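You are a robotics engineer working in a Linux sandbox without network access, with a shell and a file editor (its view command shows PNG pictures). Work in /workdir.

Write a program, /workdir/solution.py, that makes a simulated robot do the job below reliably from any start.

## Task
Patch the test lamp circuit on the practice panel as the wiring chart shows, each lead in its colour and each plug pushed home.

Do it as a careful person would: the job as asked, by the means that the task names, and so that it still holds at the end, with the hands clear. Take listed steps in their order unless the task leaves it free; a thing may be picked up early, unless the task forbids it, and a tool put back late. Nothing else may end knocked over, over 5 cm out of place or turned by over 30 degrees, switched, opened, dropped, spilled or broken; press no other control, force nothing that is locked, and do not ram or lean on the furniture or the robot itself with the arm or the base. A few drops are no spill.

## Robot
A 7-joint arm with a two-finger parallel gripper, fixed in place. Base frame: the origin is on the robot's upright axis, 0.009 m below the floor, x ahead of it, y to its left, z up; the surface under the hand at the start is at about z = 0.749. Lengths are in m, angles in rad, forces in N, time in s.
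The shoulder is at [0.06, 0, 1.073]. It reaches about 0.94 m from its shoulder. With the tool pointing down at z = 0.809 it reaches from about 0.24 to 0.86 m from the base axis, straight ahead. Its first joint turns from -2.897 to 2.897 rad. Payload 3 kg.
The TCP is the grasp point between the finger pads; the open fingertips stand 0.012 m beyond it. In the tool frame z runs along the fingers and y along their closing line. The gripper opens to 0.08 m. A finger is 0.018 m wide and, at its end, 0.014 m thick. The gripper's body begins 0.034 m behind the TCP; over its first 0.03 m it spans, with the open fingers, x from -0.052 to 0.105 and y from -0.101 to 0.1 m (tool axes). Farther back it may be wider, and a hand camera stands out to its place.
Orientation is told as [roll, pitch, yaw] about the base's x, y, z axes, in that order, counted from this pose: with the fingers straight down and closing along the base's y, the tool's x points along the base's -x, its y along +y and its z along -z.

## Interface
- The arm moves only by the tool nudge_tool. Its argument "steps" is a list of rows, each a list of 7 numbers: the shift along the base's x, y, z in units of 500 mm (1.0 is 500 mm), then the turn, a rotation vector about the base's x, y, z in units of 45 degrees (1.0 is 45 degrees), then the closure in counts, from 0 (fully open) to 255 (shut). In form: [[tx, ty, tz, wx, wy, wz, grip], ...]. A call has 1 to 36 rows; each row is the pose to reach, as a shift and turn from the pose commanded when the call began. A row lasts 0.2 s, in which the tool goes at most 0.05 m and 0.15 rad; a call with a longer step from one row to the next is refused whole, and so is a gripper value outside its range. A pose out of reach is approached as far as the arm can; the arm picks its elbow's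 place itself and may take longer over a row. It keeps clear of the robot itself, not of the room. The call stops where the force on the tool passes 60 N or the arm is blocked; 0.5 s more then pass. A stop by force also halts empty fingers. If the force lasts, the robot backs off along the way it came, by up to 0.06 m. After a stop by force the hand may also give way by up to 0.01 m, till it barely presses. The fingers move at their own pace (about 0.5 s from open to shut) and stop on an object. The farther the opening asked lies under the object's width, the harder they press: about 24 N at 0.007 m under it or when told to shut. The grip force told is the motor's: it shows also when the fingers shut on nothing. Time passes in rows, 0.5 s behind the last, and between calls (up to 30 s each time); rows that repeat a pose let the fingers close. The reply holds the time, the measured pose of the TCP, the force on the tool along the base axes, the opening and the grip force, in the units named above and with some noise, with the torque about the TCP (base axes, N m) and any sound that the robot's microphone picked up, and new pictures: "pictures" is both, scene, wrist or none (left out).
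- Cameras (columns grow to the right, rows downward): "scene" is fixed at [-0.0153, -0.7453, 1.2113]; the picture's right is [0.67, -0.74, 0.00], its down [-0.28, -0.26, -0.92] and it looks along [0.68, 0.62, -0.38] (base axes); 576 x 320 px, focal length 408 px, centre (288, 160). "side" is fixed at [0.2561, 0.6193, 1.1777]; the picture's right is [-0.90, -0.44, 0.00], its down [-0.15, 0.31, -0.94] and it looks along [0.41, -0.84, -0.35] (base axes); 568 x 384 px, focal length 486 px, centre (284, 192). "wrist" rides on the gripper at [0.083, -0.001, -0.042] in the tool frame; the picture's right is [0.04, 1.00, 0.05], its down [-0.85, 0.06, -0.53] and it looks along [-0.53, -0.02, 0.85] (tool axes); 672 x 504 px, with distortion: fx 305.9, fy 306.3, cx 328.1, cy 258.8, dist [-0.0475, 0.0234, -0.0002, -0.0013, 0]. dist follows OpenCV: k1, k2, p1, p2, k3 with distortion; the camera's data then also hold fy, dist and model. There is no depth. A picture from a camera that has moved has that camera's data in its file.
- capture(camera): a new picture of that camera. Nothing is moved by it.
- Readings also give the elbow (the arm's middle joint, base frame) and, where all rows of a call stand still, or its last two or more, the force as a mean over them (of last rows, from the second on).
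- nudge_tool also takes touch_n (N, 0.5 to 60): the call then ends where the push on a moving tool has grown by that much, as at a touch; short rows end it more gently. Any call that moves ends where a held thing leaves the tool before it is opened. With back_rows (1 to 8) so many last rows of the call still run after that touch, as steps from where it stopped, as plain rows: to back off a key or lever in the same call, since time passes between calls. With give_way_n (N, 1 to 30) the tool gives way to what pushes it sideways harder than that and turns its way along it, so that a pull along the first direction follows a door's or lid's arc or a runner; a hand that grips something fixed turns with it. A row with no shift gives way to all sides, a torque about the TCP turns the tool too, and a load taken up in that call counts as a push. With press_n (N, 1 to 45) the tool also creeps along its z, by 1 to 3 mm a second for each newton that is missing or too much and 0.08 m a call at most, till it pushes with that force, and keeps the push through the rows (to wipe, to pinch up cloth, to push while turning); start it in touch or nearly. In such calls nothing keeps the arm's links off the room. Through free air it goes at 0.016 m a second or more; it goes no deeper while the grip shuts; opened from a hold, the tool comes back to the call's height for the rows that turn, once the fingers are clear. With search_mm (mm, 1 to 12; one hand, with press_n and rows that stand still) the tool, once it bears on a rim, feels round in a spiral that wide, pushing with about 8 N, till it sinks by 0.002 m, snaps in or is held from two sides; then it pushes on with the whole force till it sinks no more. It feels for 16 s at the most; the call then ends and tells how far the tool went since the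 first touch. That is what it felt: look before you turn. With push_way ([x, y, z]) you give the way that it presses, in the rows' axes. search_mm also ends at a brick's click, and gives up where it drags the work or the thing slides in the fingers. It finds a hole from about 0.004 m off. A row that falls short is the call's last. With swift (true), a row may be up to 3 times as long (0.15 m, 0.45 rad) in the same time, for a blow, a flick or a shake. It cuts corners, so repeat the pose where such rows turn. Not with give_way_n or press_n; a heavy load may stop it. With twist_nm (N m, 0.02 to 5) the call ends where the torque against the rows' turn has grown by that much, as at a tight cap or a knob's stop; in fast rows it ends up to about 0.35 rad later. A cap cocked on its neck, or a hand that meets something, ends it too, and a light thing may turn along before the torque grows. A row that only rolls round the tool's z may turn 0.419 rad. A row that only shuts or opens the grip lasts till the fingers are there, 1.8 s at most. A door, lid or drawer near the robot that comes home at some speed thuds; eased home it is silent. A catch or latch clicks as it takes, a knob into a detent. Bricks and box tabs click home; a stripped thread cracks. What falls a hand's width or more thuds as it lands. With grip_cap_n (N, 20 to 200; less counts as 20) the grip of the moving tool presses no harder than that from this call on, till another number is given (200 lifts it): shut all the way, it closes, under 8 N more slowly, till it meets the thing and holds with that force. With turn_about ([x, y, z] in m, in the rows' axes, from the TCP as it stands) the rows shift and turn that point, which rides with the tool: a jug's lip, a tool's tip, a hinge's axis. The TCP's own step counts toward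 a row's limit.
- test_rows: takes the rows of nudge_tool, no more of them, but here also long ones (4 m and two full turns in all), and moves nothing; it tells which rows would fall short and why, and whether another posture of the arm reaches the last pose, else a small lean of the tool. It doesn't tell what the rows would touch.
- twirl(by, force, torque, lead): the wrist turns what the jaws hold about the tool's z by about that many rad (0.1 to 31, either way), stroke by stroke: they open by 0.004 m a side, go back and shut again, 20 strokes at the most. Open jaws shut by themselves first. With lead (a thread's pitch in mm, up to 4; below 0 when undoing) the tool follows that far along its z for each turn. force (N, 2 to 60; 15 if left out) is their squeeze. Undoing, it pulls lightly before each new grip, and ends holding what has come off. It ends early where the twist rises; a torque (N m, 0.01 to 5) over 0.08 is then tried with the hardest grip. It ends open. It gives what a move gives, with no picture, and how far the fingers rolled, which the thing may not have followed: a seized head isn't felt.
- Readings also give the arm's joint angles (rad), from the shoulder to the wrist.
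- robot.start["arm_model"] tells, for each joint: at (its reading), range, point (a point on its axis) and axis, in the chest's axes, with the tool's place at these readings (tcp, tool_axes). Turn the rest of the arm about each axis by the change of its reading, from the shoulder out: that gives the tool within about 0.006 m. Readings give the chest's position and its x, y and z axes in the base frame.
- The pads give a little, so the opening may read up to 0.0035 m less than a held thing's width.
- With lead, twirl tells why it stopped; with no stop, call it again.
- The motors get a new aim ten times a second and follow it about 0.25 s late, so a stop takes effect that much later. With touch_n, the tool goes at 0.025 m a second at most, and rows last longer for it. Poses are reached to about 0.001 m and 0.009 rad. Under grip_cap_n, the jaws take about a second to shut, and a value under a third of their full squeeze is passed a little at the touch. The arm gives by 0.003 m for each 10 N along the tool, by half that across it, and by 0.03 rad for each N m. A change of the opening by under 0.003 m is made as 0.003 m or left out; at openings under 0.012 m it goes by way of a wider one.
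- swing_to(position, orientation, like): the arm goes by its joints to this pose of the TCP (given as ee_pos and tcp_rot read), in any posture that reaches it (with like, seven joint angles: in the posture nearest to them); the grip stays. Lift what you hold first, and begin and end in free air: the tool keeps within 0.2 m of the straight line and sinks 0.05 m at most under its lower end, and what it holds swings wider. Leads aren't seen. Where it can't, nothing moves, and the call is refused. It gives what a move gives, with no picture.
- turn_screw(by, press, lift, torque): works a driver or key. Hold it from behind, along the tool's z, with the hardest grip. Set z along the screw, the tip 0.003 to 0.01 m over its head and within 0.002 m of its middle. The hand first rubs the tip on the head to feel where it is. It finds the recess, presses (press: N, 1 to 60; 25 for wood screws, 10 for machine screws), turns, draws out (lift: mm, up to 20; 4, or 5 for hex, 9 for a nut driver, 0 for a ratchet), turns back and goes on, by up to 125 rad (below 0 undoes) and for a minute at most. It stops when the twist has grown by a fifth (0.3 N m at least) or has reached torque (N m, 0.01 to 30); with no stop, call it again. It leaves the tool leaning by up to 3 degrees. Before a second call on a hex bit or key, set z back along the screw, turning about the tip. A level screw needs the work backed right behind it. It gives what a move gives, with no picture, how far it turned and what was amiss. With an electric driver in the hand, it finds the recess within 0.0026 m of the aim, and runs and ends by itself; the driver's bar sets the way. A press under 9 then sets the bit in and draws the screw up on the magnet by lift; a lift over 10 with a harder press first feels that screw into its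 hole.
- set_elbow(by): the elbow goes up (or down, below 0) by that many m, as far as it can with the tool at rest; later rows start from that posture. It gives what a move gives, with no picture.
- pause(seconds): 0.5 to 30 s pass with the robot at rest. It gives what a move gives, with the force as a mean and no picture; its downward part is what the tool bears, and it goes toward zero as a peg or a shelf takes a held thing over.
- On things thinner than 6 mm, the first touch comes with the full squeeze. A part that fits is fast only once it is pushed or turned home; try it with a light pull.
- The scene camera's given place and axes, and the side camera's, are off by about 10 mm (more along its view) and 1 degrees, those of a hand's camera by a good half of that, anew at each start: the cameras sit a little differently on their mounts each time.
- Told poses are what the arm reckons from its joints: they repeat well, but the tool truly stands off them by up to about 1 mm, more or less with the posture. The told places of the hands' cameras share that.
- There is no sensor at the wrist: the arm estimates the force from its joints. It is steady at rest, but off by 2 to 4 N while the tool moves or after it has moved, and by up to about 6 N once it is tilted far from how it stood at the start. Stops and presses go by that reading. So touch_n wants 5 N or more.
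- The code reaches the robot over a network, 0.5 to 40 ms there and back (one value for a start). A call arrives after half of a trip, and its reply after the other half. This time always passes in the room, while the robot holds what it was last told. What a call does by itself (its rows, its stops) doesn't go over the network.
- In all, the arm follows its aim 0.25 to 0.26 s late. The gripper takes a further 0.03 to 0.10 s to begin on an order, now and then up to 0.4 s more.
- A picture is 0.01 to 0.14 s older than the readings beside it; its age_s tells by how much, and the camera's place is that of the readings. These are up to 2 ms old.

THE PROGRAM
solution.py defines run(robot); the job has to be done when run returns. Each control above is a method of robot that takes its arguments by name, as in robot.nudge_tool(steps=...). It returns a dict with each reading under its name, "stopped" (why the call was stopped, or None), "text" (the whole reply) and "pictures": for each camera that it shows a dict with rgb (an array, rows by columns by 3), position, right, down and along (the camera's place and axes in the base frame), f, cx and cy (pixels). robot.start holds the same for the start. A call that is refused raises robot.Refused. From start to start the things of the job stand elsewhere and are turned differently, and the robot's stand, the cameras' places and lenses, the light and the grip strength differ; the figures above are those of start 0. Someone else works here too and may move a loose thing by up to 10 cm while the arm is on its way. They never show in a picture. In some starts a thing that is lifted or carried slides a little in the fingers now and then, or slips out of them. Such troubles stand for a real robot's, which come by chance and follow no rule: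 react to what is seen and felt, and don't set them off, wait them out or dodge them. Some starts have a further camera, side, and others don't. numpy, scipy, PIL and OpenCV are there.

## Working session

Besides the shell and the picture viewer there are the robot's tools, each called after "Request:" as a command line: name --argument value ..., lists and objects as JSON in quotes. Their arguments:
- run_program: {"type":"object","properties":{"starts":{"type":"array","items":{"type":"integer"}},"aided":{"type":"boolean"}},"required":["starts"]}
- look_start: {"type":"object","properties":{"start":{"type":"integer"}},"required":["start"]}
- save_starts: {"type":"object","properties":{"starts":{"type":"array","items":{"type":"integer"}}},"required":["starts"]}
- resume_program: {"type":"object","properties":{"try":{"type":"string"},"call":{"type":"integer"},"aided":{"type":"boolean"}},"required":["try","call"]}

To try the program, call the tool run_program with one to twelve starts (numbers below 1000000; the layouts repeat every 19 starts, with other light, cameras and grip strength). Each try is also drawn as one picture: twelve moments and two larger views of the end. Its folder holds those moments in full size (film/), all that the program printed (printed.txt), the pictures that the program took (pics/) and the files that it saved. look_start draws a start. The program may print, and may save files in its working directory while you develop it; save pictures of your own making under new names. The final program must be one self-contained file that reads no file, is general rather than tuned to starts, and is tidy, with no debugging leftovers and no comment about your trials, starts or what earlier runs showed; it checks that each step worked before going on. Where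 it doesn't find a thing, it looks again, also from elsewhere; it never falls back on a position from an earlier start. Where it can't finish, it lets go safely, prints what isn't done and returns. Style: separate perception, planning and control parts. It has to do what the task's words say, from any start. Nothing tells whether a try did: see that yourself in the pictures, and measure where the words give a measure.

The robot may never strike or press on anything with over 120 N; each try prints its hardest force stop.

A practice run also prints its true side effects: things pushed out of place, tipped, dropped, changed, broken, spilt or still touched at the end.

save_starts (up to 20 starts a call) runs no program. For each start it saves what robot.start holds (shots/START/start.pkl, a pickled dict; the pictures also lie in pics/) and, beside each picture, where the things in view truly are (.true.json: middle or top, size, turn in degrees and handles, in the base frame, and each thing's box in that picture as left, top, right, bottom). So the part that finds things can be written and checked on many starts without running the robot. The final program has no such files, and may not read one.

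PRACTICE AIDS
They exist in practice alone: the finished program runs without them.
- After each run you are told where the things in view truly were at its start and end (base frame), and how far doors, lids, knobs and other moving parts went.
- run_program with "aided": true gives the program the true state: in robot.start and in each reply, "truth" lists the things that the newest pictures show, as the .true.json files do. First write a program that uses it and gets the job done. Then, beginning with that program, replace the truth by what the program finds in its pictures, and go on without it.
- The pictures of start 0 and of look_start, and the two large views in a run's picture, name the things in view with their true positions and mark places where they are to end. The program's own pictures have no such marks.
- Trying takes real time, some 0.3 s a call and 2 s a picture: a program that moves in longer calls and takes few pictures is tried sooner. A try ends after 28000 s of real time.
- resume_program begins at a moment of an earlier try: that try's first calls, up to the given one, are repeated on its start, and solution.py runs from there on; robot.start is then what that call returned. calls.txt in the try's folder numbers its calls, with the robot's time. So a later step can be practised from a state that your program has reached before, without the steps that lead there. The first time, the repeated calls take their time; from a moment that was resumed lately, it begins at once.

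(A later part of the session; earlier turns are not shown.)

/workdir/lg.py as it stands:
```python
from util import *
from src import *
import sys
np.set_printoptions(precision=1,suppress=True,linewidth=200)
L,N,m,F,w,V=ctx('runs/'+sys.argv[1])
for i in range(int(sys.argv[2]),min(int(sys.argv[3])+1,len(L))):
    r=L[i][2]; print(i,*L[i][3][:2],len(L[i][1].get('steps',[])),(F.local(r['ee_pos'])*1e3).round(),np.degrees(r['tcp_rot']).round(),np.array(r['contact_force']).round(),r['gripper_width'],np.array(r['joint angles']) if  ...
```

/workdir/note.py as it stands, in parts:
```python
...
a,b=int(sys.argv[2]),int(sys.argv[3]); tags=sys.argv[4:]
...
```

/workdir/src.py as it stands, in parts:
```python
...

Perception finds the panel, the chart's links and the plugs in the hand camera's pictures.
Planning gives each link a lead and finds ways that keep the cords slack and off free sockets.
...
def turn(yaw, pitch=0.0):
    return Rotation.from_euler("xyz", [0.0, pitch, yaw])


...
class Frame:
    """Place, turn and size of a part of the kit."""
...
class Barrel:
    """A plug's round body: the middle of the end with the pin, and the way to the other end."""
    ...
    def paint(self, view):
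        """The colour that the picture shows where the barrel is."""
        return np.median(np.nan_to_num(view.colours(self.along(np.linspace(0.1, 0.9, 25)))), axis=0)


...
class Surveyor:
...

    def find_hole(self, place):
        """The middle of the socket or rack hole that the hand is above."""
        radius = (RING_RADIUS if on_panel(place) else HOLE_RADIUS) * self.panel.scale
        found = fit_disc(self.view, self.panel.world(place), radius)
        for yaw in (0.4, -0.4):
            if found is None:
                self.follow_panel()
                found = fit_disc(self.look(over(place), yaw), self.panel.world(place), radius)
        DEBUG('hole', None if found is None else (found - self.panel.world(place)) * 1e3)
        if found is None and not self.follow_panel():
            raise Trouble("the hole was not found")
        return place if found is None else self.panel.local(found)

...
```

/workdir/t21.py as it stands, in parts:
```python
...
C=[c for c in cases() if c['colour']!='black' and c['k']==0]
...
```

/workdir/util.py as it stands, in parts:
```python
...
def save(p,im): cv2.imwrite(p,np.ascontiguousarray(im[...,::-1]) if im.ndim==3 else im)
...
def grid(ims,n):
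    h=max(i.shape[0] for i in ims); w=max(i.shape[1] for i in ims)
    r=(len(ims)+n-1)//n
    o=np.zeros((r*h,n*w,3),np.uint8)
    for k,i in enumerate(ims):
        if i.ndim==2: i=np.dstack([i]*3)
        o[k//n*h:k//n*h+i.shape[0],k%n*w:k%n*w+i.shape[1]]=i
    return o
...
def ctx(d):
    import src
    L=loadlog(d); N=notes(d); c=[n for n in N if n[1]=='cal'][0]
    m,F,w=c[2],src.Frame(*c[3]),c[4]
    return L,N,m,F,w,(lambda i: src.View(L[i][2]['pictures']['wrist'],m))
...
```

Request:
run_program --starts '[43,44,45,46,47,48,49,50,51,52]' --aided true

```text
start 43: the program ran to its end; ended at 853 s after 372 calls; force stops 0; side effects: none; picture: runs/017_start43/film.png
truly, at the start (base frame, m): red patch lead middle [0.562, 0.414, 0.772]; red patch plug middle [0.481, 0.367, 0.787], turned -74.0 degrees; red patch plug middle [0.471, 0.403, 0.787], turned -74.0 degrees; red patch lead middle [0.686, -0.083, 0.772]; red patch plug middle [0.592, -0.08, 0.787], turned -78.0 degrees; red patch plug middle [0.6, -0.116, 0.787], turned -78.0 degrees; yellow patch lead middle [0.579, 0.343, 0.772]; yellow patch plug middle [0.499, 0.295, 0.787], turned -75.0 degrees; yellow patch plug middle [0.489, 0.331, 0.787], turned -73.0 degrees; yellow patch lead middle [0.718, -0.213, 0.772]; yellow patch plug middle [0.627, -0.224, 0.787], turned -74.0 degrees; yellow patch plug middle [0.637, -0.26, 0.787], turned -74.0 degrees; blue patch lead middle [0.7, -0.141, 0.772]; blue patch plug middle [0.609, -0.152, 0.787], turned -74.0 degrees; blue patch plug middle [0.619, -0.188, 0.787], turned -74.0 degrees; black patch lead middle [0.548, 0.472, 0.772]
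truly, at the end (base frame, m): red patch lead middle [0.725, 0.325, 0.801]; red patch plug middle [0.649, 0.217, 0.808], turned -71.0 degrees; red patch plug middle [0.676, 0.451, 0.77], turned -73.0 degrees; red patch lead middle [0.717, 0.038, 0.807]; red patch plug middle [0.687, 0.061, 0.808], turned -156.0 degrees; red patch plug middle [0.673, 0.117, 0.808], turned -72.0 degrees; yellow patch lead middle [0.575, 0.352, 0.772]; yellow patch plug middle [0.499, 0.295, 0.787], turned -70.0 degrees; yellow patch plug middle [0.49, 0.331, 0.787], turned -74.0 degrees; yellow patch lead middle [0.71, -0.014, 0.801]; yellow patch plug middle [0.698, 0.018, 0.808], turned -34.0 degrees; yellow patch plug middle [0.61, -0.004, 0.808], turned -74.0 degrees; blue patch lead middle [0.7, -0.141, 0.772]; blue patch plug middle [0.609, -0.152, 0.787], turned -74.0 degrees; blue patch plug middle [0.618, -0.188, 0.787], turned -69.0 degrees; black patch lead middle [0.641, 0.287, 0.801]
[23] drop 0 0.04 red
[23] With a red plug: injected.
[164] drop 6 0.07 red
[164] With a red plug: injected.
[211] With a red plug: the plug is not between the fingers.
[263] With a red plug: the plug was not found.
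[315] With a red plug: the plug was not found.
[367] With a red plug: the plug was not found.

start 44: the program ran to its end; ended at 699 s after 332 calls; force stops 0; side effects: none; picture: runs/017_start44/film.png
truly, at the start (base frame, m): red patch lead middle [0.646, 0.188, 0.773]; red patch plug middle [0.555, 0.182, 0.788], turned -95.0 degrees; red patch plug middle [0.558, 0.22, 0.788], turned -95.0 degrees; red patch lead middle [0.617, -0.316, 0.773]; red patch plug middle [0.527, -0.285, 0.788], turned -95.0 degrees; red patch plug middle [0.525, -0.323, 0.788], turned -96.0 degrees; yellow patch lead middle [0.642, 0.113, 0.773]; yellow patch plug middle [0.551, 0.107, 0.788], turned -95.0 degrees; yellow patch plug middle [0.553, 0.144, 0.788], turned -95.0 degrees; yellow patch lead middle [0.608, -0.454, 0.773]; yellow patch plug middle [0.518, -0.436, 0.788], turned -91.0 degrees; yellow patch plug middle [0.516, -0.474, 0.788], turned -92.0 degrees; blue patch lead middle [0.613, -0.377, 0.773]; blue patch plug middle [0.523, -0.361, 0.788], turned -91.0 degrees; blue patch plug middle [0.521, -0.398, 0.788], turned -92.0 degrees; black patch lead middle [0.652, 0.271, 0.773]
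truly, at the end (base frame, m): red patch lead middle [0.654, -0.016, 0.81]; red patch plug middle [0.67, -0.074, 0.809], turned -174.0 degrees; red patch plug middle [0.673, -0.016, 0.809], turned -98.0 degrees; red patch lead middle [0.756, -0.157, 0.809]; red patch plug middle [0.667, -0.12, 0.809], turned -94.0 degrees; red patch plug middle [0.663, -0.178, 0.809], turned -70.0 degrees; yellow patch lead middle [0.658, -0.151, 0.813]; yellow patch plug middle [0.571, -0.173, 0.809], turned -115.0 degrees; yellow patch plug middle [0.574, -0.114, 0.81], turned -89.0 degrees; yellow patch lead middle [0.667, -0.252, 0.804]; yellow patch plug middle [0.66, -0.224, 0.81], turned -37.0 degrees; yellow patch plug middle [0.568, -0.218, 0.809], turned -89.0 degrees; blue patch lead middle [0.56, -0.202, 0.813]; blue patch plug middle [0.523, -0.246, 0.77], turned -60.0 degrees; blue patch plug middle [0.525, -0.287, 0.788], turned -56.0 degrees; black patch lead middle [0.684, 0.057, 0.804]
[144] drop 7 0.16 red
[144] With a red plug: injected.
[243] With a blue plug: the plug does not stand in its hole.
[269] With a blue plug: the plug does not stand in its hole.
[307] With a blue plug: the hole was not found.
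[328] With a blue plug: the pin did not find its hole.

start 45: the program ran to its end; ended at 1152 s after 467 calls; force stops 0; side effects: pp black1 b was dropped, not set down; picture: runs/017_start45/film.png
truly, at the start (base frame, m): red patch lead middle [0.604, 0.214, 0.763]; red patch plug middle [0.515, 0.19, 0.779], turned -85.0 degrees; red patch plug middle [0.511, 0.229, 0.779], turned -84.0 degrees; red patch lead middle [0.666, -0.298, 0.763]; red patch plug middle [0.573, -0.296, 0.779], turned -81.0 degrees; red patch plug middle [0.578, -0.335, 0.779], turned -82.0 degrees; yellow patch lead middle [0.613, 0.135, 0.763]; yellow patch plug middle [0.524, 0.112, 0.779], turned -85.0 degrees; yellow patch plug middle [0.52, 0.151, 0.779], turned -85.0 degrees; yellow patch lead middle [0.684, -0.453, 0.763]; yellow patch plug middle [0.592, -0.452, 0.779], turned -82.0 degrees; yellow patch plug middle [0.597, -0.492, 0.779], turned -81.0 degrees; blue patch lead middle [0.676, -0.39, 0.763]; blue patch plug middle [0.583, -0.374, 0.779], turned -85.0 degrees; blue patch plug middle [0.587, -0.413, 0.779], turned -85.0 degrees; black patch lead middle [0.595, 0.292, 0.763]
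truly, at the end (base frame, m): red patch lead middle [0.604, 0.214, 0.763]; red patch plug middle [0.515, 0.19, 0.779], turned -86.0 degrees; red patch plug middle [0.511, 0.229, 0.779], turned -87.0 degrees; red patch lead middle [0.778, -0.13, 0.798]; red patch plug middle [0.686, -0.099, 0.802], turned -81.0 degrees; red patch plug middle [0.693, -0.16, 0.802], turned -54.0 degrees; yellow patch lead middle [0.613, 0.135, 0.763]; yellow patch plug middle [0.524, 0.112, 0.779], turned -85.0 degrees; yellow patch plug middle [0.52, 0.151, 0.779], turned -85.0 degrees; yellow patch lead middle [0.67, -0.236, 0.792]; yellow patch plug middle [0.698, -0.207, 0.802], turned 14.0 degrees; yellow patch plug middle [0.602, -0.218, 0.802], turned -82.0 degrees; blue patch lead middle [0.677, -0.389, 0.763]; blue patch plug middle [0.583, -0.374, 0.779], turned -85.0 degrees; blue patch plug middle [0.588, -0.413, 0.779], turned -82.0 degrees; black patch lead middle [0.628, 0.158, 0.785]
[72] drop 3 0.07 yellow
[72] With a yellow plug: injected.
[153] drop 4 0.06 black
[153] With a black plug: injected.
[254] With a black plug: the plug was not found.
[331] With a black plug: the plug was not found.
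[385] With a black plug: the plug is not between the fingers.
[462] With a black plug: the plug was not found.

start 46: the program ran to its end; ended at 605 s after 325 calls; force stops 1, the hardest at 60 N; side effects: none; picture: runs/017_start46/film.png
truly, at the start (base frame, m): red patch lead middle [0.655, 0.197, 0.759]; red patch plug middle [0.563, 0.179, 0.774], turned -93.0 degrees; red patch plug middle [0.566, 0.217, 0.774], turned -93.0 degrees; red patch lead middle [0.608, -0.318, 0.759]; red patch plug middle [0.519, -0.291, 0.774], turned -95.0 degrees; red patch plug middle [0.516, -0.329, 0.774], turned -95.0 degrees; yellow patch lead middle [0.648, 0.121, 0.759]; yellow patch plug middle [0.556, 0.103, 0.774], turned -93.0 degrees; yellow patch plug middle [0.559, 0.141, 0.774], turned -93.0 degrees; yellow patch lead middle [0.594, -0.462, 0.759]; yellow patch plug middle [0.505, -0.443, 0.774], turned -93.0 degrees; yellow patch plug middle [0.502, -0.481, 0.774], turned -93.0 degrees; blue patch lead middle [0.601, -0.386, 0.759]; blue patch plug middle [0.512, -0.367, 0.774], turned -93.0 degrees; blue patch plug middle [0.509, -0.405, 0.774], turned -94.0 degrees; black patch lead middle [0.662, 0.272, 0.759]
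truly, at the end (base frame, m): red patch lead middle [0.749, -0.049, 0.806]; red patch plug middle [0.669, -0.083, 0.796], turned -133.0 degrees; red patch plug middle [0.675, -0.024, 0.796], turned -94.0 degrees; red patch lead middle [0.674, -0.221, 0.793]; red patch plug middle [0.659, -0.187, 0.796], turned 174.0 degrees; red patch plug middle [0.665, -0.128, 0.796], turned -93.0 degrees; yellow patch lead middle [0.653, -0.161, 0.798]; yellow patch plug middle [0.566, -0.178, 0.796], turned -121.0 degrees; yellow patch plug middle [0.572, -0.119, 0.796], turned -92.0 degrees; yellow patch lead middle [0.658, -0.259, 0.787]; yellow patch plug middle [0.655, -0.233, 0.796], turned -35.0 degrees; yellow patch plug middle [0.562, -0.223, 0.796], turned -91.0 degrees; blue patch lead middle [0.664, -0.047, 0.796]; blue patch plug middle [0.582, -0.015, 0.796], turned -68.0 degrees; blue patch plug middle [0.576, -0.074, 0.796], turned -67.0 degrees; black patch lead middle [0.69, 0.049, 0.788]
[17] drop 0 0.08 red
[17] With a red plug: injected.
[325] All leads are patched and home.

start 47: the program ran to its end; ended at 1115 s after 429 calls; force stops 0; side effects: pp black1 b was dropped, not set down; picture: runs/017_start47/film.png
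truly, at the start (base frame, m): red patch lead middle [0.606, 0.249, 0.767]; red patch plug middle [0.518, 0.222, 0.782], turned -82.0 degrees; red patch plug middle [0.512, 0.26, 0.782], turned -82.0 degrees; red patch lead middle [0.69, -0.247, 0.767]; red patch plug middle [0.598, -0.252, 0.782], turned -78.0 degrees; red patch plug middle [0.605, -0.29, 0.782], turned -79.0 degrees; yellow patch lead middle [0.616, 0.187, 0.767]; yellow patch plug middle [0.531, 0.146, 0.782], turned -79.0 degrees; yellow patch plug middle [0.524, 0.184, 0.782], turned -79.0 degrees; yellow patch lead middle [0.718, -0.415, 0.767]; yellow patch plug middle [0.624, -0.405, 0.782], turned -82.0 degrees; yellow patch plug middle [0.63, -0.443, 0.782], turned -82.0 degrees; blue patch lead middle [0.703, -0.325, 0.767]; blue patch plug middle [0.611, -0.328, 0.782], turned -78.0 degrees; blue patch plug middle [0.618, -0.366, 0.782], turned -79.0 degrees; black patch lead middle [0.593, 0.326, 0.767]
truly, at the end (base frame, m): red patch lead middle [0.606, 0.245, 0.766]; red patch plug middle [0.52, 0.221, 0.783], turned -102.0 degrees; red patch plug middle [0.512, 0.261, 0.782], turned -82.0 degrees; red patch lead middle [0.793, -0.084, 0.795]; red patch plug middle [0.699, -0.054, 0.805], turned -78.0 degrees; red patch plug middle [0.709, -0.113, 0.805], turned -55.0 degrees; yellow patch lead middle [0.616, 0.187, 0.767]; yellow patch plug middle [0.531, 0.146, 0.782], turned -79.0 degrees; yellow patch plug middle [0.524, 0.184, 0.782], turned -79.0 degrees; yellow patch lead middle [0.725, -0.19, 0.794]; yellow patch plug middle [0.717, -0.159, 0.805], turned -48.0 degrees; yellow patch plug middle [0.624, -0.175, 0.805], turned -82.0 degrees; blue patch lead middle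 [0.702, -0.322, 0.767]; blue patch plug middle [0.611, -0.328, 0.782], turned -78.0 degrees; blue patch plug middle [0.618, -0.366, 0.782], turned -78.0 degrees; black patch lead middle [0.63, 0.156, 0.782]
[92] drop 4 0.16 black
[92] With a black plug: injected.
[193] With a black plug: the plug was not found.
[270] With a black plug: the plug was not found.
[347] With a black plug: the plug was not found.
[424] With a black plug: the plug was not found.

start 48: the program ran to its end; ended at 979 s after 373 calls; force stops 0; side effects: none; picture: runs/017_start48/film.png
truly, at the start (base frame, m): red patch lead middle [0.644, 0.213, 0.772]; red patch plug middle [0.554, 0.198, 0.787], turned -90.0 degrees; red patch plug middle [0.553, 0.236, 0.787], turned -90.0 degrees; red patch lead middle [0.664, -0.279, 0.772]; red patch plug middle [0.572, -0.271, 0.787], turned -85.0 degrees; red patch plug middle [0.574, -0.309, 0.787], turned -86.0 degrees; yellow patch lead middle [0.646, 0.152, 0.772]; yellow patch plug middle [0.557, 0.122, 0.787], turned -86.0 degrees; yellow patch plug middle [0.555, 0.16, 0.787], turned -86.0 degrees; yellow patch lead middle [0.67, -0.431, 0.772]; yellow patch plug middle [0.578, -0.423, 0.787], turned -86.0 degrees; yellow patch plug middle [0.58, -0.46, 0.787], turned -86.0 degrees; blue patch lead middle [0.666, -0.354, 0.772]; blue patch plug middle [0.575, -0.347, 0.787], turned -86.0 degrees; blue patch plug middle [0.577, -0.385, 0.787], turned -86.0 degrees; black patch lead middle [0.641, 0.296, 0.772]
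truly, at the end (base frame, m): red patch lead middle [0.646, 0.192, 0.772]; red patch plug middle [0.556, 0.175, 0.787], turned -91.0 degrees; red patch plug middle [0.555, 0.213, 0.787], turned -91.0 degrees; red patch lead middle [0.788, -0.155, 0.798]; red patch plug middle [0.698, -0.117, 0.809], turned -86.0 degrees; red patch plug middle [0.701, -0.175, 0.809], turned -64.0 degrees; yellow patch lead middle [0.648, 0.132, 0.772]; yellow patch plug middle [0.56, 0.099, 0.787], turned -83.0 degrees; yellow patch plug middle [0.558, 0.137, 0.787], turned -82.0 degrees; yellow patch lead middle [0.672, -0.451, 0.772]; yellow patch plug middle [0.581, -0.445, 0.787], turned -82.0 degrees; yellow patch plug middle [0.583, -0.483, 0.787], turned -83.0 degrees; blue patch lead middle [0.668, -0.375, 0.772]; blue patch plug middle [0.578, -0.37, 0.787], turned -83.0 degrees; blue patch plug middle [0.58, -0.408, 0.787], turned -82.0 degrees; black patch lead middle [0.697, 0.026, 0.811]
[54] drop 2 0.06 black
[54] With a black plug: injected.
[137] With a black plug: the plug was not found.
[214] With a black plug: the plug was not found.
[291] With a black plug: the plug was not found.
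[368] With a black plug: the plug was not found.

start 49: the program ran to its end; ended at 190 s after 87 calls; force stops 0; side effects: none; picture: runs/017_start49/film.png
truly, at the start (base frame, m): red patch lead middle [0.615, 0.368, 0.775]; red patch plug middle [0.529, 0.329, 0.791], turned -81.0 degrees; red patch plug middle [0.524, 0.369, 0.791], turned -81.0 degrees; red patch lead middle [0.686, -0.163, 0.775]; red patch plug middle [0.593, -0.162, 0.791], turned -80.0 degrees; red patch plug middle [0.599, -0.202, 0.791], turned -81.0 degrees; yellow patch lead middle [0.628, 0.275, 0.775]; yellow patch plug middle [0.539, 0.25, 0.791], turned -84.0 degrees; yellow patch plug middle [0.534, 0.29, 0.791], turned -84.0 degrees; yellow patch lead middle [0.706, -0.322, 0.775]; yellow patch plug middle [0.614, -0.321, 0.791], turned -81.0 degrees; yellow patch plug middle [0.62, -0.361, 0.791], turned -81.0 degrees; blue patch lead middle [0.698, -0.258, 0.775]; blue patch plug middle [0.604, -0.242, 0.791], turned -84.0 degrees; blue patch plug middle [0.609, -0.281, 0.791], turned -85.0 degrees; black patch lead middle [0.607, 0.432, 0.775]
truly, at the end (base frame, m): red patch lead middle [0.615, 0.368, 0.775]; red patch plug middle [0.529, 0.329, 0.791], turned -81.0 degrees; red patch plug middle [0.524, 0.369, 0.791], turned -81.0 degrees; red patch lead middle [0.754, -0.056, 0.814]; red patch plug middle [0.705, 0.038, 0.814], turned -80.0 degrees; red patch plug middle [0.646, -0.124, 0.788], turned -79.0 degrees; yellow patch lead middle [0.628, 0.275, 0.775]; yellow patch plug middle [0.539, 0.25, 0.791], turned -84.0 degrees; yellow patch plug middle [0.534, 0.29, 0.791], turned -84.0 degrees; yellow patch lead middle [0.706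, -0.322, 0.775]; yellow patch plug middle [0.614, -0.321, 0.791], turned -81.0 degrees; yellow patch plug middle [0.62, -0.361, 0.791], turned -81.0 degrees; blue patch lead middle [0.698, -0.258, 0.775]; blue patch plug middle [0.604, -0.242, 0.791], turned -84.0 degrees; blue patch plug middle [0.609, -0.281, 0.791], turned -85.0 degrees; black patch lead middle [0.607, 0.432, 0.775]
[34] drop 1 0.14 red
[34] With a red plug: injected.
[50] With a red plug: there is no room for the fingers where the plug lies.
[66] With a red plug: there is no room for the fingers where the plug lies.
[82] With a red plug: there is no room for the fingers where the plug lies.

start 50: the program ran to its end; ended at 979 s after 448 calls; force stops 0; side effects: none; picture: runs/017_start50/film.png
truly, at the start (base frame, m): red patch lead middle [0.584, 0.393, 0.767]; red patch plug middle [0.497, 0.365, 0.782], turned -82.0 degrees; red patch plug middle [0.49, 0.404, 0.782], turned -82.0 degrees; red patch lead middle [0.675, -0.116, 0.767]; red patch plug middle [0.582, -0.113, 0.782], turned -80.0 degrees; red patch plug middle [0.589, -0.152, 0.782], turned -80.0 degrees; yellow patch lead middle [0.595, 0.33, 0.767]; yellow patch plug middle [0.511, 0.288, 0.782], turned -78.0 degrees; yellow patch plug middle [0.503, 0.326, 0.782], turned -78.0 degrees; yellow patch lead middle [0.703, -0.271, 0.767]; yellow patch plug middle [0.609, -0.267, 0.782], turned -80.0 degrees; yellow patch plug middle [0.616, -0.306, 0.782], turned -80.0 degrees; blue patch lead middle [0.687, -0.186, 0.767]; blue patch plug middle [0.596, -0.19, 0.782], turned -78.0 degrees; blue patch plug middle [0.603, -0.229, 0.782], turned -78.0 degrees; black patch lead middle [0.569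, 0.478, 0.767]
truly, at the end (base frame, m): red patch lead middle [0.648, 0.193, 0.804]; red patch plug middle [0.674, 0.134, 0.805], turned 148.0 degrees; red patch plug middle [0.663, 0.194, 0.805], turned -86.0 degrees; red patch lead middle [0.776, 0.057, 0.798]; red patch plug middle [0.682, 0.088, 0.805], turned -80.0 degrees; red patch plug middle [0.693, 0.028, 0.805], turned -50.0 degrees; yellow patch lead middle [0.678, 0.049, 0.81]; yellow patch plug middle [0.599, 0.011, 0.805], turned -104.0 degrees; yellow patch plug middle [0.588, 0.071, 0.805], turned -79.0 degrees; yellow patch lead middle [0.709, -0.048, 0.794]; yellow patch plug middle [0.701, -0.019, 0.805], turned -41.0 degrees; yellow patch plug middle [0.607, -0.035, 0.805], turned -79.0 degrees; blue patch lead middle [0.651, 0.166, 0.805]; blue patch plug middle [0.569, 0.177, 0.805], turned -37.0 degrees; blue patch plug middle [0.58, 0.117, 0.805], turned -55.0 degrees; black patch lead middle [0.648, 0.272, 0.792]
[137] drop 7 0.05 red
[137] With a red plug: injected.
[221] With a red plug: the plug could not be set upright.
[401] drop 12 0.08 blue
[401] With a blue plug: injected.
[448] All leads are patched and home.

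start 51: the program ran to its end; ended at 436 s after 221 calls; force stops 0; side effects: pp red1 b was dropped, not set down; picture: runs/017_start51/film.png
truly, at the start (base frame, m): red patch lead middle [0.636, 0.224, 0.772]; red patch plug middle [0.547, 0.193, 0.787], turned -86.0 degrees; red patch plug middle [0.545, 0.231, 0.787], turned -85.0 degrees; red patch lead middle [0.661, -0.286, 0.772]; red patch plug middle [0.569, -0.278, 0.787], turned -85.0 degrees; red patch plug middle [0.571, -0.316, 0.787], turned -86.0 degrees; yellow patch lead middle [0.64, 0.147, 0.772]; yellow patch plug middle [0.551, 0.117, 0.787], turned -85.0 degrees; yellow patch plug middle [0.549, 0.155, 0.787], turned -85.0 degrees; yellow patch lead middle [0.669, -0.444, 0.772]; yellow patch plug middle [0.577, -0.43, 0.787], turned -87.0 degrees; yellow patch plug middle [0.579, -0.468, 0.787], turned -87.0 degrees; blue patch lead middle [0.665, -0.375, 0.772]; blue patch plug middle [0.573, -0.354, 0.787], turned -89.0 degrees; blue patch plug middle [0.575, -0.392, 0.787], turned -90.0 degrees; black patch lead middle [0.634, 0.292, 0.772]
truly, at the end (base frame, m): red patch lead middle [0.73, 0.055, 0.807]; red patch plug middle [0.686, 0.007, 0.809], turned -128.0 degrees; red patch plug middle [0.636, 0.042, 0.808], turned -149.0 degrees; red patch lead middle [0.783, -0.123, 0.808]; red patch plug middle [0.691, -0.097, 0.809], turned -85.0 degrees; red patch plug middle [0.694, -0.156, 0.809], turned -55.0 degrees; yellow patch lead middle [0.639, 0.15, 0.772]; yellow patch plug middle [0.551, 0.117, 0.787], turned -83.0 degrees; yellow patch plug middle [0.549, 0.155, 0.787], turned -83.0 degrees; yellow patch lead middle [0.706, -0.23,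 0.802]; yellow patch plug middle [0.696, -0.202, 0.809], turned -37.0 degrees; yellow patch plug middle [0.603, -0.206, 0.809], turned -87.0 degrees; blue patch lead middle [0.665, -0.375, 0.772]; blue patch plug middle [0.573, -0.354, 0.787], turned -90.0 degrees; blue patch plug middle [0.575, -0.392, 0.787], turned -90.0 degrees; black patch lead middle [0.688, 0.084, 0.798]
[129] drop 6 0.36 red
[129] With a red plug: injected.
[168] With a red plug: there is no room for the fingers where the plug lies.
[184] With a red plug: there is no room for the fingers where the plug lies.
[200] With a red plug: there is no room for the fingers where the plug lies.
[216] With a red plug: there is no room for the fingers where the plug lies.

start 52: the program ran to its end; ended at 1054 s after 449 calls; force stops 0; side effects: none; picture: runs/017_start52/film.png
truly, at the start (base frame, m): red patch lead middle [0.691, 0.135, 0.767]; red patch plug middle [0.597, 0.131, 0.782], turned -102.0 degrees; red patch plug middle [0.606, 0.168, 0.782], turned -102.0 degrees; red patch lead middle [0.569, -0.358, 0.767]; red patch plug middle [0.483, -0.325, 0.782], turned -102.0 degrees; red patch plug middle [0.474, -0.361, 0.782], turned -102.0 degrees; yellow patch lead middle [0.673, 0.063, 0.767]; yellow patch plug middle [0.579, 0.058, 0.782], turned -103.0 degrees; yellow patch plug middle [0.588, 0.094, 0.782], turned -102.0 degrees; yellow patch lead middle [0.532, -0.504, 0.767]; yellow patch plug middle [0.446, -0.471, 0.782], turned -102.0 degrees; yellow patch plug middle [0.437, -0.508, 0.782], turned -103.0 degrees; blue patch lead middle [0.546, -0.446, 0.767]; blue patch plug middle [0.465, -0.398, 0.782], turned -105.0 degrees; blue patch plug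 middle [0.455, -0.435, 0.782], turned -106.0 degrees; black patch lead middle [0.707, 0.195, 0.767]
truly, at the end (base frame, m): red patch lead middle [0.746, -0.128, 0.818]; red patch plug middle [0.662, -0.143, 0.804], turned -147.0 degrees; red patch plug middle [0.676, -0.086, 0.804], turned -104.0 degrees; red patch lead middle [0.733, -0.234, 0.805]; red patch plug middle [0.651, -0.187, 0.804], turned -100.0 degrees; red patch plug middle [0.636, -0.244, 0.804], turned -77.0 degrees; yellow patch lead middle [0.631, -0.171, 0.813]; yellow patch plug middle [0.561, -0.164, 0.804], turned -133.0 degrees; yellow patch plug middle [0.53, -0.165, 0.795], turned -83.0 degrees; yellow patch lead middle [0.628, -0.318, 0.798]; yellow patch plug middle [0.625, -0.288, 0.804], turned -45.0 degrees; yellow patch plug middle [0.536, -0.265, 0.804], turned -112.0 degrees; blue patch lead middle [0.546, -0.445, 0.767]; blue patch plug middle [0.465, -0.398, 0.782], turned -105.0 degrees; blue patch plug middle [0.455, -0.435, 0.782], turned -107.0 degrees; black patch lead middle [0.702, -0.018, 0.799]
[53] drop 2 0.04 yellow
[53] With a yellow plug: injected.
[173] drop 8 0.24 yellow
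[173] With a yellow plug: injected.
[258] With a yellow plug: the plug was not found.
[320] With a yellow plug: the plug was not found.
[382] With a yellow plug: the plug was not found.
[444] With a yellow plug: the plug was not found.
```

```bash
cd /workdir && python3 rec.py $(cd runs; ls -d 017_*)
```

```text
017_start43
  23 DROP red [ -88. -208.   71.]
  61  lying [ -82. -215.  -15.] [  2. -10.  -1.] n1 sh0.98 pin1.5/0.1 G 0.88 0 1.7 -0 -0 0.005 1
  74   slid -3 [ 0. -0. -6.]
 164 DROP red [-88. 317. 104.]
 208  lying [-28. 262. -33.] [-7. -7.  0.] n2 sh0.67 pin1.0/0.2 G 0.88 0 0.82 -0 -0 0.0035 1
 211   ! the plug is not between the fingers.
 263   ! the plug was not found.
 315   ! the plug was not found.
 367   ! the plug was not found.
017_start44
  79   top 0.6 False
 144 DROP red [-37. 224. 154.]
 160  lying [-21. 217. -26.] [-4. -8.  4.] n1 sh0.94 pin0.4/-0.2 G 0.88 0 1.1 -0 0.3 0.008 1
 174   slid -6 [-3. -0. -7.]
 195   slid 6 [-4.  0. -3.]
 235   felt [-6. -2. -1.]
 243   ! the plug does not stand in its hole.
 269   ! the plug does not stand in its hole.
 290  lying [-110. -205.  -20.] [-3.  8.  6.] n1 sh0.94 pin0.1/-0.0 G 0.88 0 -1.1 0.15 0.15 0.005 1
 304   slid -3 [-4.  0. -1.]
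 307   ! the hole was not found.
 316   felt [-0.  5.  9.]
 322   slid 32 [-24.   0.   9.]
 328   ! the pin did not find its hole.
017_start45
  72 DROP yellow [ -84. -357.   92.]
  88  lying [ -50. -359.  -33.] [-10.   2.   0.] n1 sh0.92 pin1.0/0.0 G 0.88 0 -0.19 -0 0.15 0.0035 0
 105  lying [  6. -43.  10.] [-10.  -1.  -2.] n1 sh0.92 pin0.5/-0.2 G 0 0 0.14 -0 -0 0.008 0
 122  lying [ -6. -61.   9.] [-9. -4. -2.] n1 sh0.89 pin0.8/0.0 G 0.88 0 0.46 -0 -0.15 0.005 1
 135   slid -3 [-1.  0. -5.]
 153 DROP black [-86. 407.  92.]
 254   ! the plug was not found.
 331   ! the plug was not found.
 380  lying [-60. 361. -27.] [-8. -4.  5.] n31 sh0.68 pin0.2/0.0 G 0.88 0 0.5 -0 0.3 0.0035 1
 385   ! the plug is not between the fingers.
 462   ! the plug was not found.
017_start46
  17 DROP red [ -73. -187.   92.]
  58  lying [ -85. -211.  -16.] [  1. -10.  -0.] n1 sh0.98 pin1.6/0.1 G 0.88 0 1.7 -0 -0 0.005 1
  70   slid -3 [-1.  0. -5.]
  88   top 0.1 True
 156   slid 14 [-7.  0. -1.]
 173   top 0.2 True
 221   top -0.1 True
 325   ! [325] All leads are patched and home.
017_start47
  92 DROP black [-73. 304.  92.]
 193   ! the plug was not found.
 270   ! the plug was not found.
 347   ! the plug was not found.
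 424   ! the plug was not found.
017_start48
  54 DROP black [-86. 403.  92.]
  98  lying [-110.  387.  -21.] [-4. -7.  6.] n2 sh0.74 pin0.2/0.2 G 0.88 0 1.1 -0 -0 0.008 1
 110   slid None
 137   ! the plug was not found.
 214   ! the plug was not found.
 291   ! the plug was not found.
 368   ! the plug was not found.
017_start49
  34 DROP red [ -35. -186.   92.]
  50  lying [ -35. -176.  -11.] [-5.  3.  8.] n1 sh0.78 pin0.2/-0.4 G -
  50   ! there is no room for the fingers where the plug lies.
  66  lying [ -35. -176.  -11.] [-5.  3.  8.] n1 sh0.76 pin0.4/0.0 G -
  66   ! there is no room for the fingers where the plug lies.
  82  lying [ -35. -176.  -11.] [-5.  3.  8.] n1 sh0.71 pin0.1/-0.2 G -
  82   ! there is no room for the fingers where the plug lies.
017_start50
 137 DROP red [-96. 288.  78.]
 153  lying [-86. 280. -16.] [-7. -7.  0.] n1 sh0.71 pin1.0/0.0 G 0 0 0.82 -0 -0 0.005 0
 182  lying [-2. 39.  7.] [-7. -7.  0.] n3 sh0.91 pin0.8/-1.3 G 0 0 0.73 -0 -0 0.005 0
 214  lying [-2. 39.  7.] [-8. -6.  0.] n4 sh0.79 pin1.1/1.0 G 0 0 0.65 -0 -0 0.005 0
 221   ! the plug could not be set upright.
 249  lying [-1. 39.  7.] [-8. -6.  0.] n4 sh0.89 pin1.1/-0.6 G 0 0 0.68 -0 -0 0.005 0
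 281  lying [-1. 42.  7.] [ 8.  6. -1.] n4 sh0.88 pin0.7/0.7 G 0.88 3.1 0.6 -0 -0 0.005 0
 298  lying [23. 48.  7.] [ 7. -7. -0.] n1 sh0.94 pin1.5/-0.1 G 0.88 0 2.2 -0.15 -0 0.005 1
 310   slid 3 [-3.  0. -2.]
 401 DROP blue [ -88. -195.  104.]
 417  lying [ -43. -222.  -33.] [-10.  -1.   0.] n1 sh0.82 pin1.6/0.1 G 0.88 0 0.28 0.15 -0.15 0.0035 1
 430   slid 0 [-3.  0. -2.]
 448   ! [448] All leads are patched and home.
017_start51
  76   felt [-1.  0.  6.]
 129 DROP red [ 19. 113. 121.]
 168  lying [  2. 117.   6.] [ 5. -9.  0.] n1 sh0.87 pin1.6/1.1 G -
 168   ! there is no room for the fingers where the plug lies.
 184  lying [  2. 117.   7.] [ 5. -9. -0.] n1 sh0.85 pin1.6/0.2 G -
 184   ! there is no room for the fingers where the plug lies.
 200  lying [  2. 117.   6.] [ 5. -9.  0.] n1 sh0.88 pin1.4/0.9 G -
 200   ! there is no room for the fingers where the plug lies.
 216  lying [  2. 117.   6.] [ 5. -9.  0.] n1 sh0.87 pin1.4/0.8 G -
 216   ! there is no room for the fingers where the plug lies.
017_start52
  53 DROP yellow [ -87. -407.   78.]
 173 DROP yellow [-103.  104.  179.]
 258   ! the plug was not found.
 320   ! the plug was not found.
 382   ! the plug was not found.
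 444   ! the plug was not found.
```

View /workdir/v/a.png

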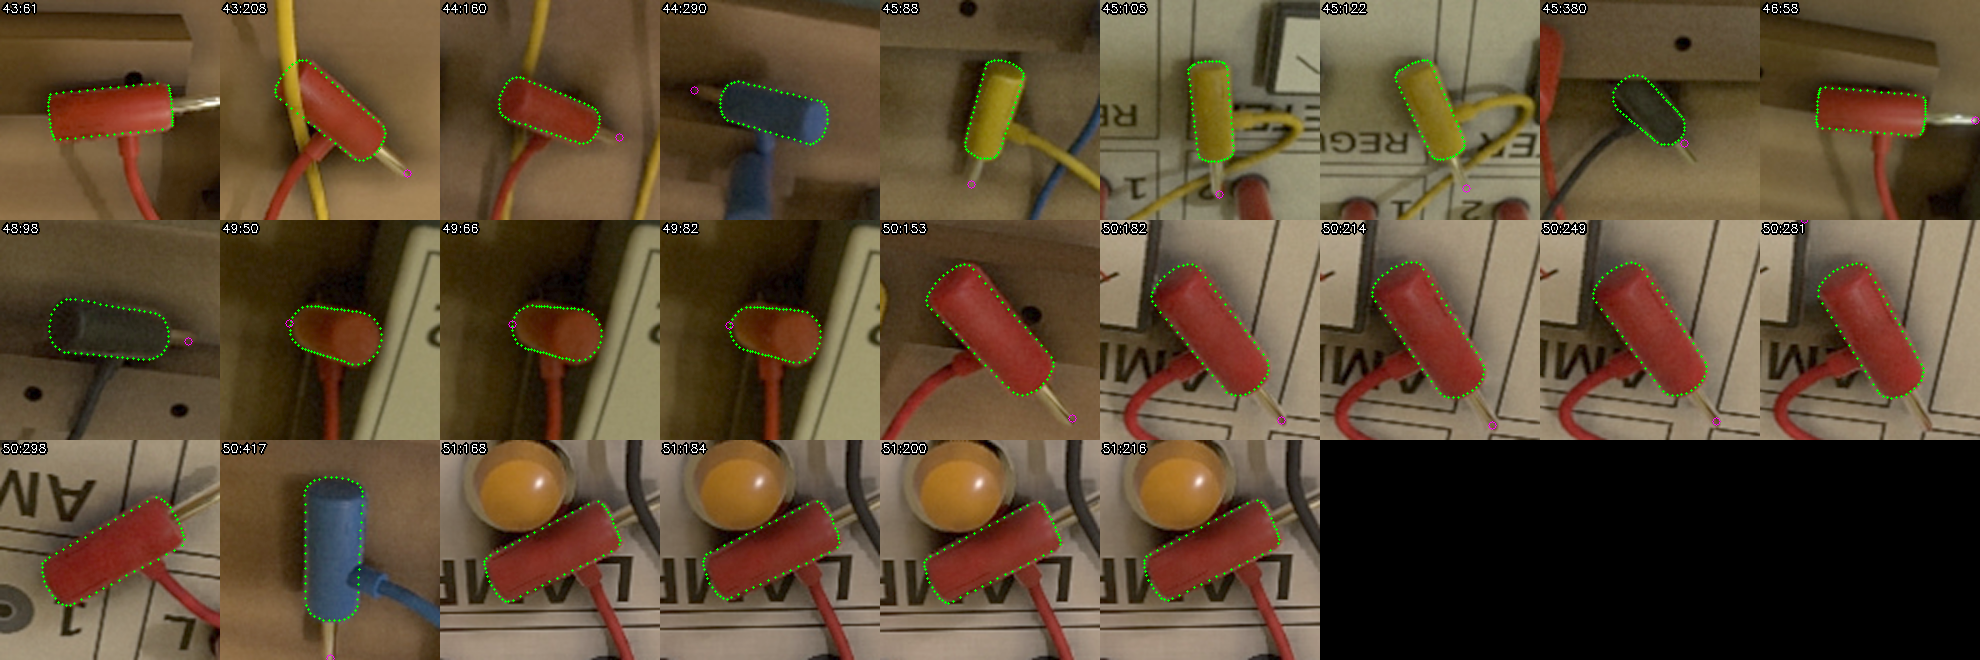

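```bash
cd /workdir && cat note.py; python3 note.py runs/017_start44 222 270 | cut -c1-230; python3 lg.py 017_start44 228 238; python3 - <<'EOF'
from util import *
from src import *
L,N,m,F,w,V=ctx('runs/017_start44')
ims=[]
for i in range(222,270):
    if L[i][2]['pictures'] and ('carry' in L[i][3] or 'let_go' in L[i][3] or 'find_hole' in L[i][3]):
        im=(255*(V(i).rgb[130:450,170:500]/255)**.7).astype(np.uint8); cv2.putText(im,str(i)+L[i][3][0],(2,14),0,.5,(255,255,255)); ims.append(im)
save('v/a.png',grid(ims,4))
EOF
```

```text
import pickle,sys,numpy as np
np.set_printoptions(precision=1,suppress=True,linewidth=200)
N=pickle.load(open(sys.argv[1]+'/notes.pkl','rb'))
a,b=int(sys.argv[2]),int(sys.argv[3]); tags=sys.argv[4:]
def f(x):
    if isinstance(x,tuple) and len(x)==3 and np.shape(x[1])==(3,): return f'B{x[0]*1e3}{np.degrees(x[1][:2])}'
    if isinstance(x,float): return f'{x:.2f}'
    return str(x)
for n in N:
    if a<=n[0]<=b and (not tags or n[1] in tags): print(*map(f,n))
224 locate B[ 523.4 -360.8  779.7][-1.9  0.5] blue
227 at grip [-0.8 -0.1  0.1] [-0.5 -0.9 -0.2]
230 carried [-0.8 -2.   0. ]
230 hole [-1.6  0.7  0. ]
230 held B[  0.8   0.  -25.8][0.2 0. ] B[  0.2   0.2 -26. ][1.2 0. ] 0.83
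234 enter [ 0.7  0.2 14.7] [-3.3  3.7 15.3]
235 felt [-5.5 -2.1 -0.5] [-1.7  0.2  7.2]
241 locate None None
243 locate None None
246 follow (array([ 0.6, -0.1,  0.8]), np.float64(-0.059529601148057686), np.float64(0.9436870773390076))
249 locate None None
251 locate None None
254 locate B[ 520.6 -398.6  780.3][-1.9 -0. ] blue
256 at grip [-0.1  0.4 -0. ] [-1.8 -1.4  0.9]
259 carried [-0.5 -1.2 -0.7]
259 hole [-1.3  0.8  0. ]
259 held B[  0.1   0.  -25.6][0.2 0. ] B[ -0.4   0.4 -25.8][0.9 0. ] 0.93
261 enter [ 0.3 -0.   8.5] [-2.1  0.2  0.1]
267 locate None None
269 locate B[ 526.8 -284.3  781.1][-4.7  4.4] black
228 pick take 5 [ -89. -288.    4.] [-0. -2. -3.] [-1. -0.  0.] 0.0107  
229 pick take 4 [ -89. -288.   31.] [-0. -2. -3.] [-3.  1. -2.] 0.0107  
230 carry carry 8 [ -87. -209.   93.] [ 0. -1. -3.] [-1. -2. -0.] 0.0107  
231 settle enter 7 [ -90. -208.   25.] [ 0. -1. -3.] [-3.  0.  2.] 0.0107  
232 settle enter 4 [ -88. -208.   25.] [-0. -0. -3.] [-1. -1.  0.] 0.0107  
233 settle enter 4 [ -89. -208.   24.] [ 0. -0. -3.] [-1.  1. -1.] 0.0107  
234 lower_to enter 6 [ -88. -208.   20.] [ 0. -1. -3.] [-3.  4. 15.] 0.0107  
235 feel_for_hole enter 5 [ -95. -211.    4.] [-1. -1. -3.] [-2. -1.  0.] 0.0111  stopped in row 5: it sank and bears again, or is held from two sides; the commanded pose i
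236 lower_to enter 4 [ -94. -210.    4.] [-1. -1. -3.] [-2. -1.  0.] 0.0111  
237 grip let_go 1 [ -95. -211.    3.] [-1. -1. -3.] [-2. -1.  0.] 0.0233  
238 rise let_go 6 [ -94. -210.   92.] [-1. -1. -3.] [-2. -1. -2.] 0.0233  
```

View /workdir/v/a.png

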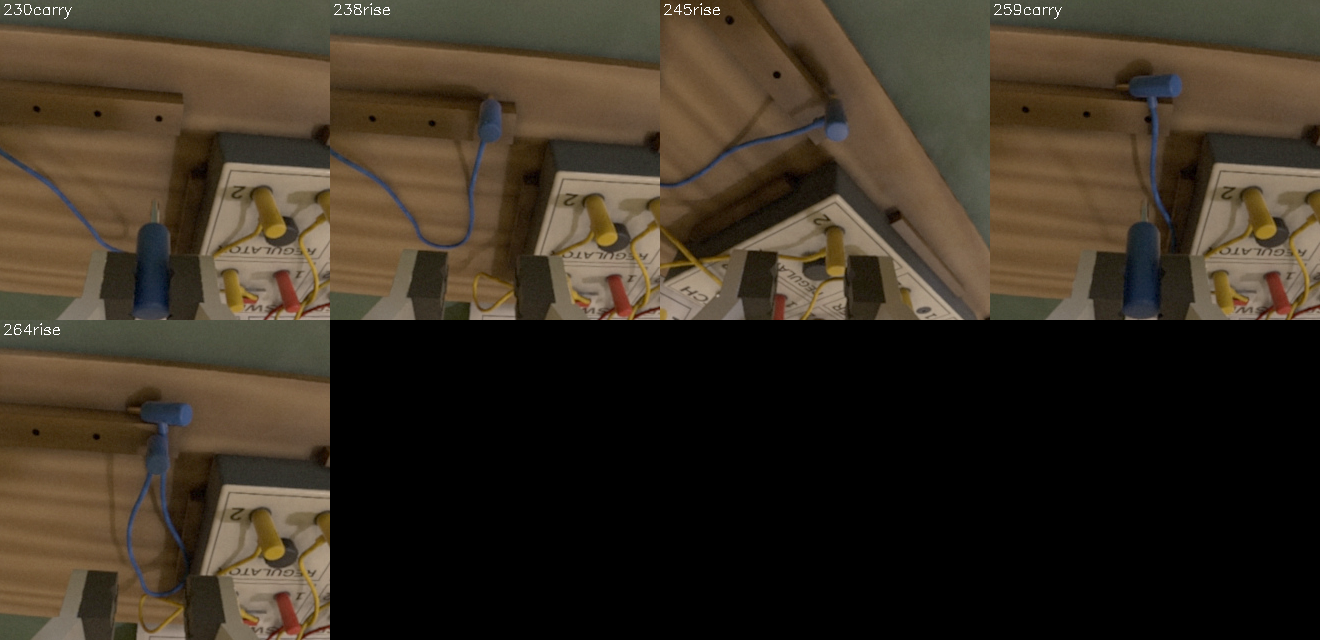

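```bash
cd /workdir && cat > t31.py <<'EOF'
from util import *
from src import *
import glob,sys
np.set_printoptions(precision=2,suppress=True,linewidth=200)
for tag in sys.argv[1:]:
    E=[];H=[];felt=[];C={}
    for d in sorted(glob.glob(f'runs/{tag}_*')):
        try: L,N,m,F,w,V=ctx(d)
        except Exception: continue
        B=turn(F.yaw).inv(); h=None
        for n in N:
            if n[1]=='PLUG': cur=n[3]; col=n[2]; odd=False
            if n[1] in('slid','drop'): odd=True
            if n[1]=='held': h=(Barrel(*n[3]).tip-Barrel(*n[2]).tip)*1e3
            if n[1]=='hole': ho=n[2]
            if n[1]=='locate' and n[2]:
                p=Barrel(*n[2]).paint(V(n[0]))/w; hsv=cv2.cvtColor(np.float32([[p]]),cv2.COLOR_RGB2HSV)[0,0]; C.setdefault(col,[]).append([hsv[1],hsv[1]*hsv[2]])
            if n[1]=='enter' and not odd:
                r=L[n[0]-1][2]; df=B.apply(n[3]-np.array(r['mean force'])); E.append(np.r_[cur=='P',df,n[2][2]-16*F.scale]); H.append(h)
                if n[2][2]-16*F.scale>-3.5: felt.append(f'{d[14:]}@{n[0]} s{cur} z{n[2][2]-16*F.scale:.1f} F{df.round(0)} tool{B.apply(n[2])[:2].round(1)} hold{h.round(1)} hole{None if ho is None else ho[:2].round(1)}')
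    E=np.array(E);H=np.array(H)
    for k in (0,1): e=E[E[:,0]==k]; print(tag,'rack' if k else 'sock',len(e),e[:,1:].mean(0),e[:,1:].std(0))
    print('  hold',H.mean(0),H.std(0),'corr',np.corrcoef(H[:,0],E[:,1])[0,1].round(2)); [print('   ',f) for f in felt]
    print('  blue min',np.sort(C['blue'],0)[:3].T,'black max',np.sort(C['black'],0)[-3:].T)
EOF
python3 t31.py 013 015 017
```

```text
013 sock 140 [-1.17  0.38  4.11 -5.32] [1.6  1.28 2.29 1.21]
013 rack 12 [-0.4  -0.01  0.25 -6.82] [0.73 0.8  0.74 0.28]
  hold [-0.03  0.03 -0.08] [0.29 0.24 0.27] corr -0.34
    117@22 s9 z-1.2 F[-6.  0. 12.] tool[ 0.7 -0. ] hold[0.1 0.5 0. ] hole[-0.2  0.1]
    117@116 s6 z-1.1 F[-5. -1. 12.] tool[0.3 0.2] hold[-0.   0.4 -0.1] hole[ 0.  -0.3]
    118@74 s11 z-1.0 F[-5.  2. 13.] tool[-0.3  0.4] hold[ 0.5 -0.1  0. ] hole[ 0.1 -0.1]
    118@112 s6 z-0.9 F[-6. -0. 12.] tool[1.1 0.5] hold[ 0.1  0.3 -0. ] hole[ 0.2 -0. ]
    120@72 s11 z-1.0 F[-4.  2. 11.] tool[0.1 0.3] hold[ 0.3 -0.3 -0.3] hole[ 0.4 -0.3]
  blue min [[0.62 0.63 0.63]
 [0.24 0.24 0.24]] black max [[0.29 0.31 0.33]
 [0.04 0.04 0.05]]
015 sock 110 [-1.    0.28  4.25 -5.26] [1.78 1.13 2.67 1.31]
015 rack 9 [-0.18 -0.17  0.6  -6.83] [0.96 0.93 0.93 0.27]
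  hold [ 0.11  0.06 -0.1 ] [0.31 0.22 0.3 ] corr -0.32
    217@38 s10 z-1.5 F[-4.  0. 12.] tool[ 0.4 -0.2] hold[0.1 0.2 0.3] hole[-0.1 -0. ]
    217@146 s8 z-0.2 F[-5.  0. 16.] tool[ 0.5 -0.1] hold[-0.8  0.   0.1] hole[-0. -0.]
    218@269 s1 z-3.2 F[ 1. -1.  9.] tool[0.9 0.2] hold[-0.3 -0.  -0.9] hole[-0.3  0.3]
    219@20 s9 z-1.0 F[-4.  1. 11.] tool[-0.1 -0.4] hold[ 0.  -0.2 -0.4] hole[-0.1 -0.3]
    221@150 s8 z-0.6 F[-6.  1. 11.] tool[0.6 0.3] hold[ 0.8 -0.  -0. ] hole[ 0.2 -0.3]
  blue min [[0.61 0.66 0.66]
 [0.23 0.26 0.29]] black max [[0.23 0.25 0.25]
 [0.03 0.03 0.04]]
017 sock 54 [-0.88  0.27  4.52 -5.11] [1.8  1.06 2.17 1.11]
017 rack 4 [-0.68 -0.86  4.38 -5.28] [1.33 2.03 7.09 2.8 ]
  hold [ 0.15  0.09 -0.16] [0.36 0.27 0.27] corr -0.3
    44@234 sP z-0.4 F[-3.  3. 17.] tool[0.7 0.2] hold[-0.9  0.2 -0.2] hole[-1.6  0.7]
    46@255 s4 z-3.3 F[-3.  0.  8.] tool[ 0.4 -0.4] hold[ 0.   0.2 -0.3] hole[-0.  -0.1]
    51@75 s11 z-0.8 F[-5.  1. 11.] tool[1.  0.1] hold[ 0.5  0.3 -0.3] hole[-0.2  0.2]
  blue min [[0.46 0.46 0.66]
 [0.07 0.08 0.3 ]] black max [[0.19 0.19 0.2 ]
 [0.03 0.03 0.03]]
```

```bash
cd /workdir && python3 - <<'EOF'
from util import *
from src import *
import glob
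np.set_printoptions(precision=2,suppress=True,linewidth=200)
L,N,m,F,w,V=ctx('runs/017_start44')
for n in N:
    if n[1]=='follow': G=Frame(*n[2]); print(n[0],(G.origin-F.origin)*1e3,np.degrees(G.yaw-F.yaw))
for i in (0,230,259,264):
    r=L[i][2]
    for t in r['truth']:
        if 'plug' in t['name'] and np.linalg.norm(np.array(t['centre'])[:2]-[.527,-.285])<.012: print(i,t['name'],np.array(t['centre'])*1e3,t.get('tilt'),np.array(r['ee_pos'])*1e3,np.degrees(r['tcp_rot']))
for i in (231,232,233,234,260,261):
    r=L[i][2]; A=Rotation.from_euler('xyz',r['tcp_rot']); print(i,(np.array(r['ee_pos'])+A.apply([0,0,-.041]))*1e3,np.degrees(r['tcp_rot']),r['mean force'])
print(L[235][2]['text'][-500:])
print(t)
EOF
```

```text
147 [0.18 0.08 0.  ] -0.004825024866446686
172 [ 0.32 -0.1   0.  ] 0.3282409016715925
175 [ 0.09 -0.05  0.  ] 0.014122038830865944
246 [ 0.31 -0.01  0.  ] 0.013961537868245926
272 [ 0.29 -0.27  0.  ] -0.0004182397051184597
302 [ 0.19 -0.05  0.  ] -0.03060006041537787
305 [0.14 0.15 0.  ] 0.04804186766118803Traceback (most recent call last):
  File "<stdin>", line 7, in <module>
TypeError: src.Frame() argument after * must be an iterable, not NoneType
```

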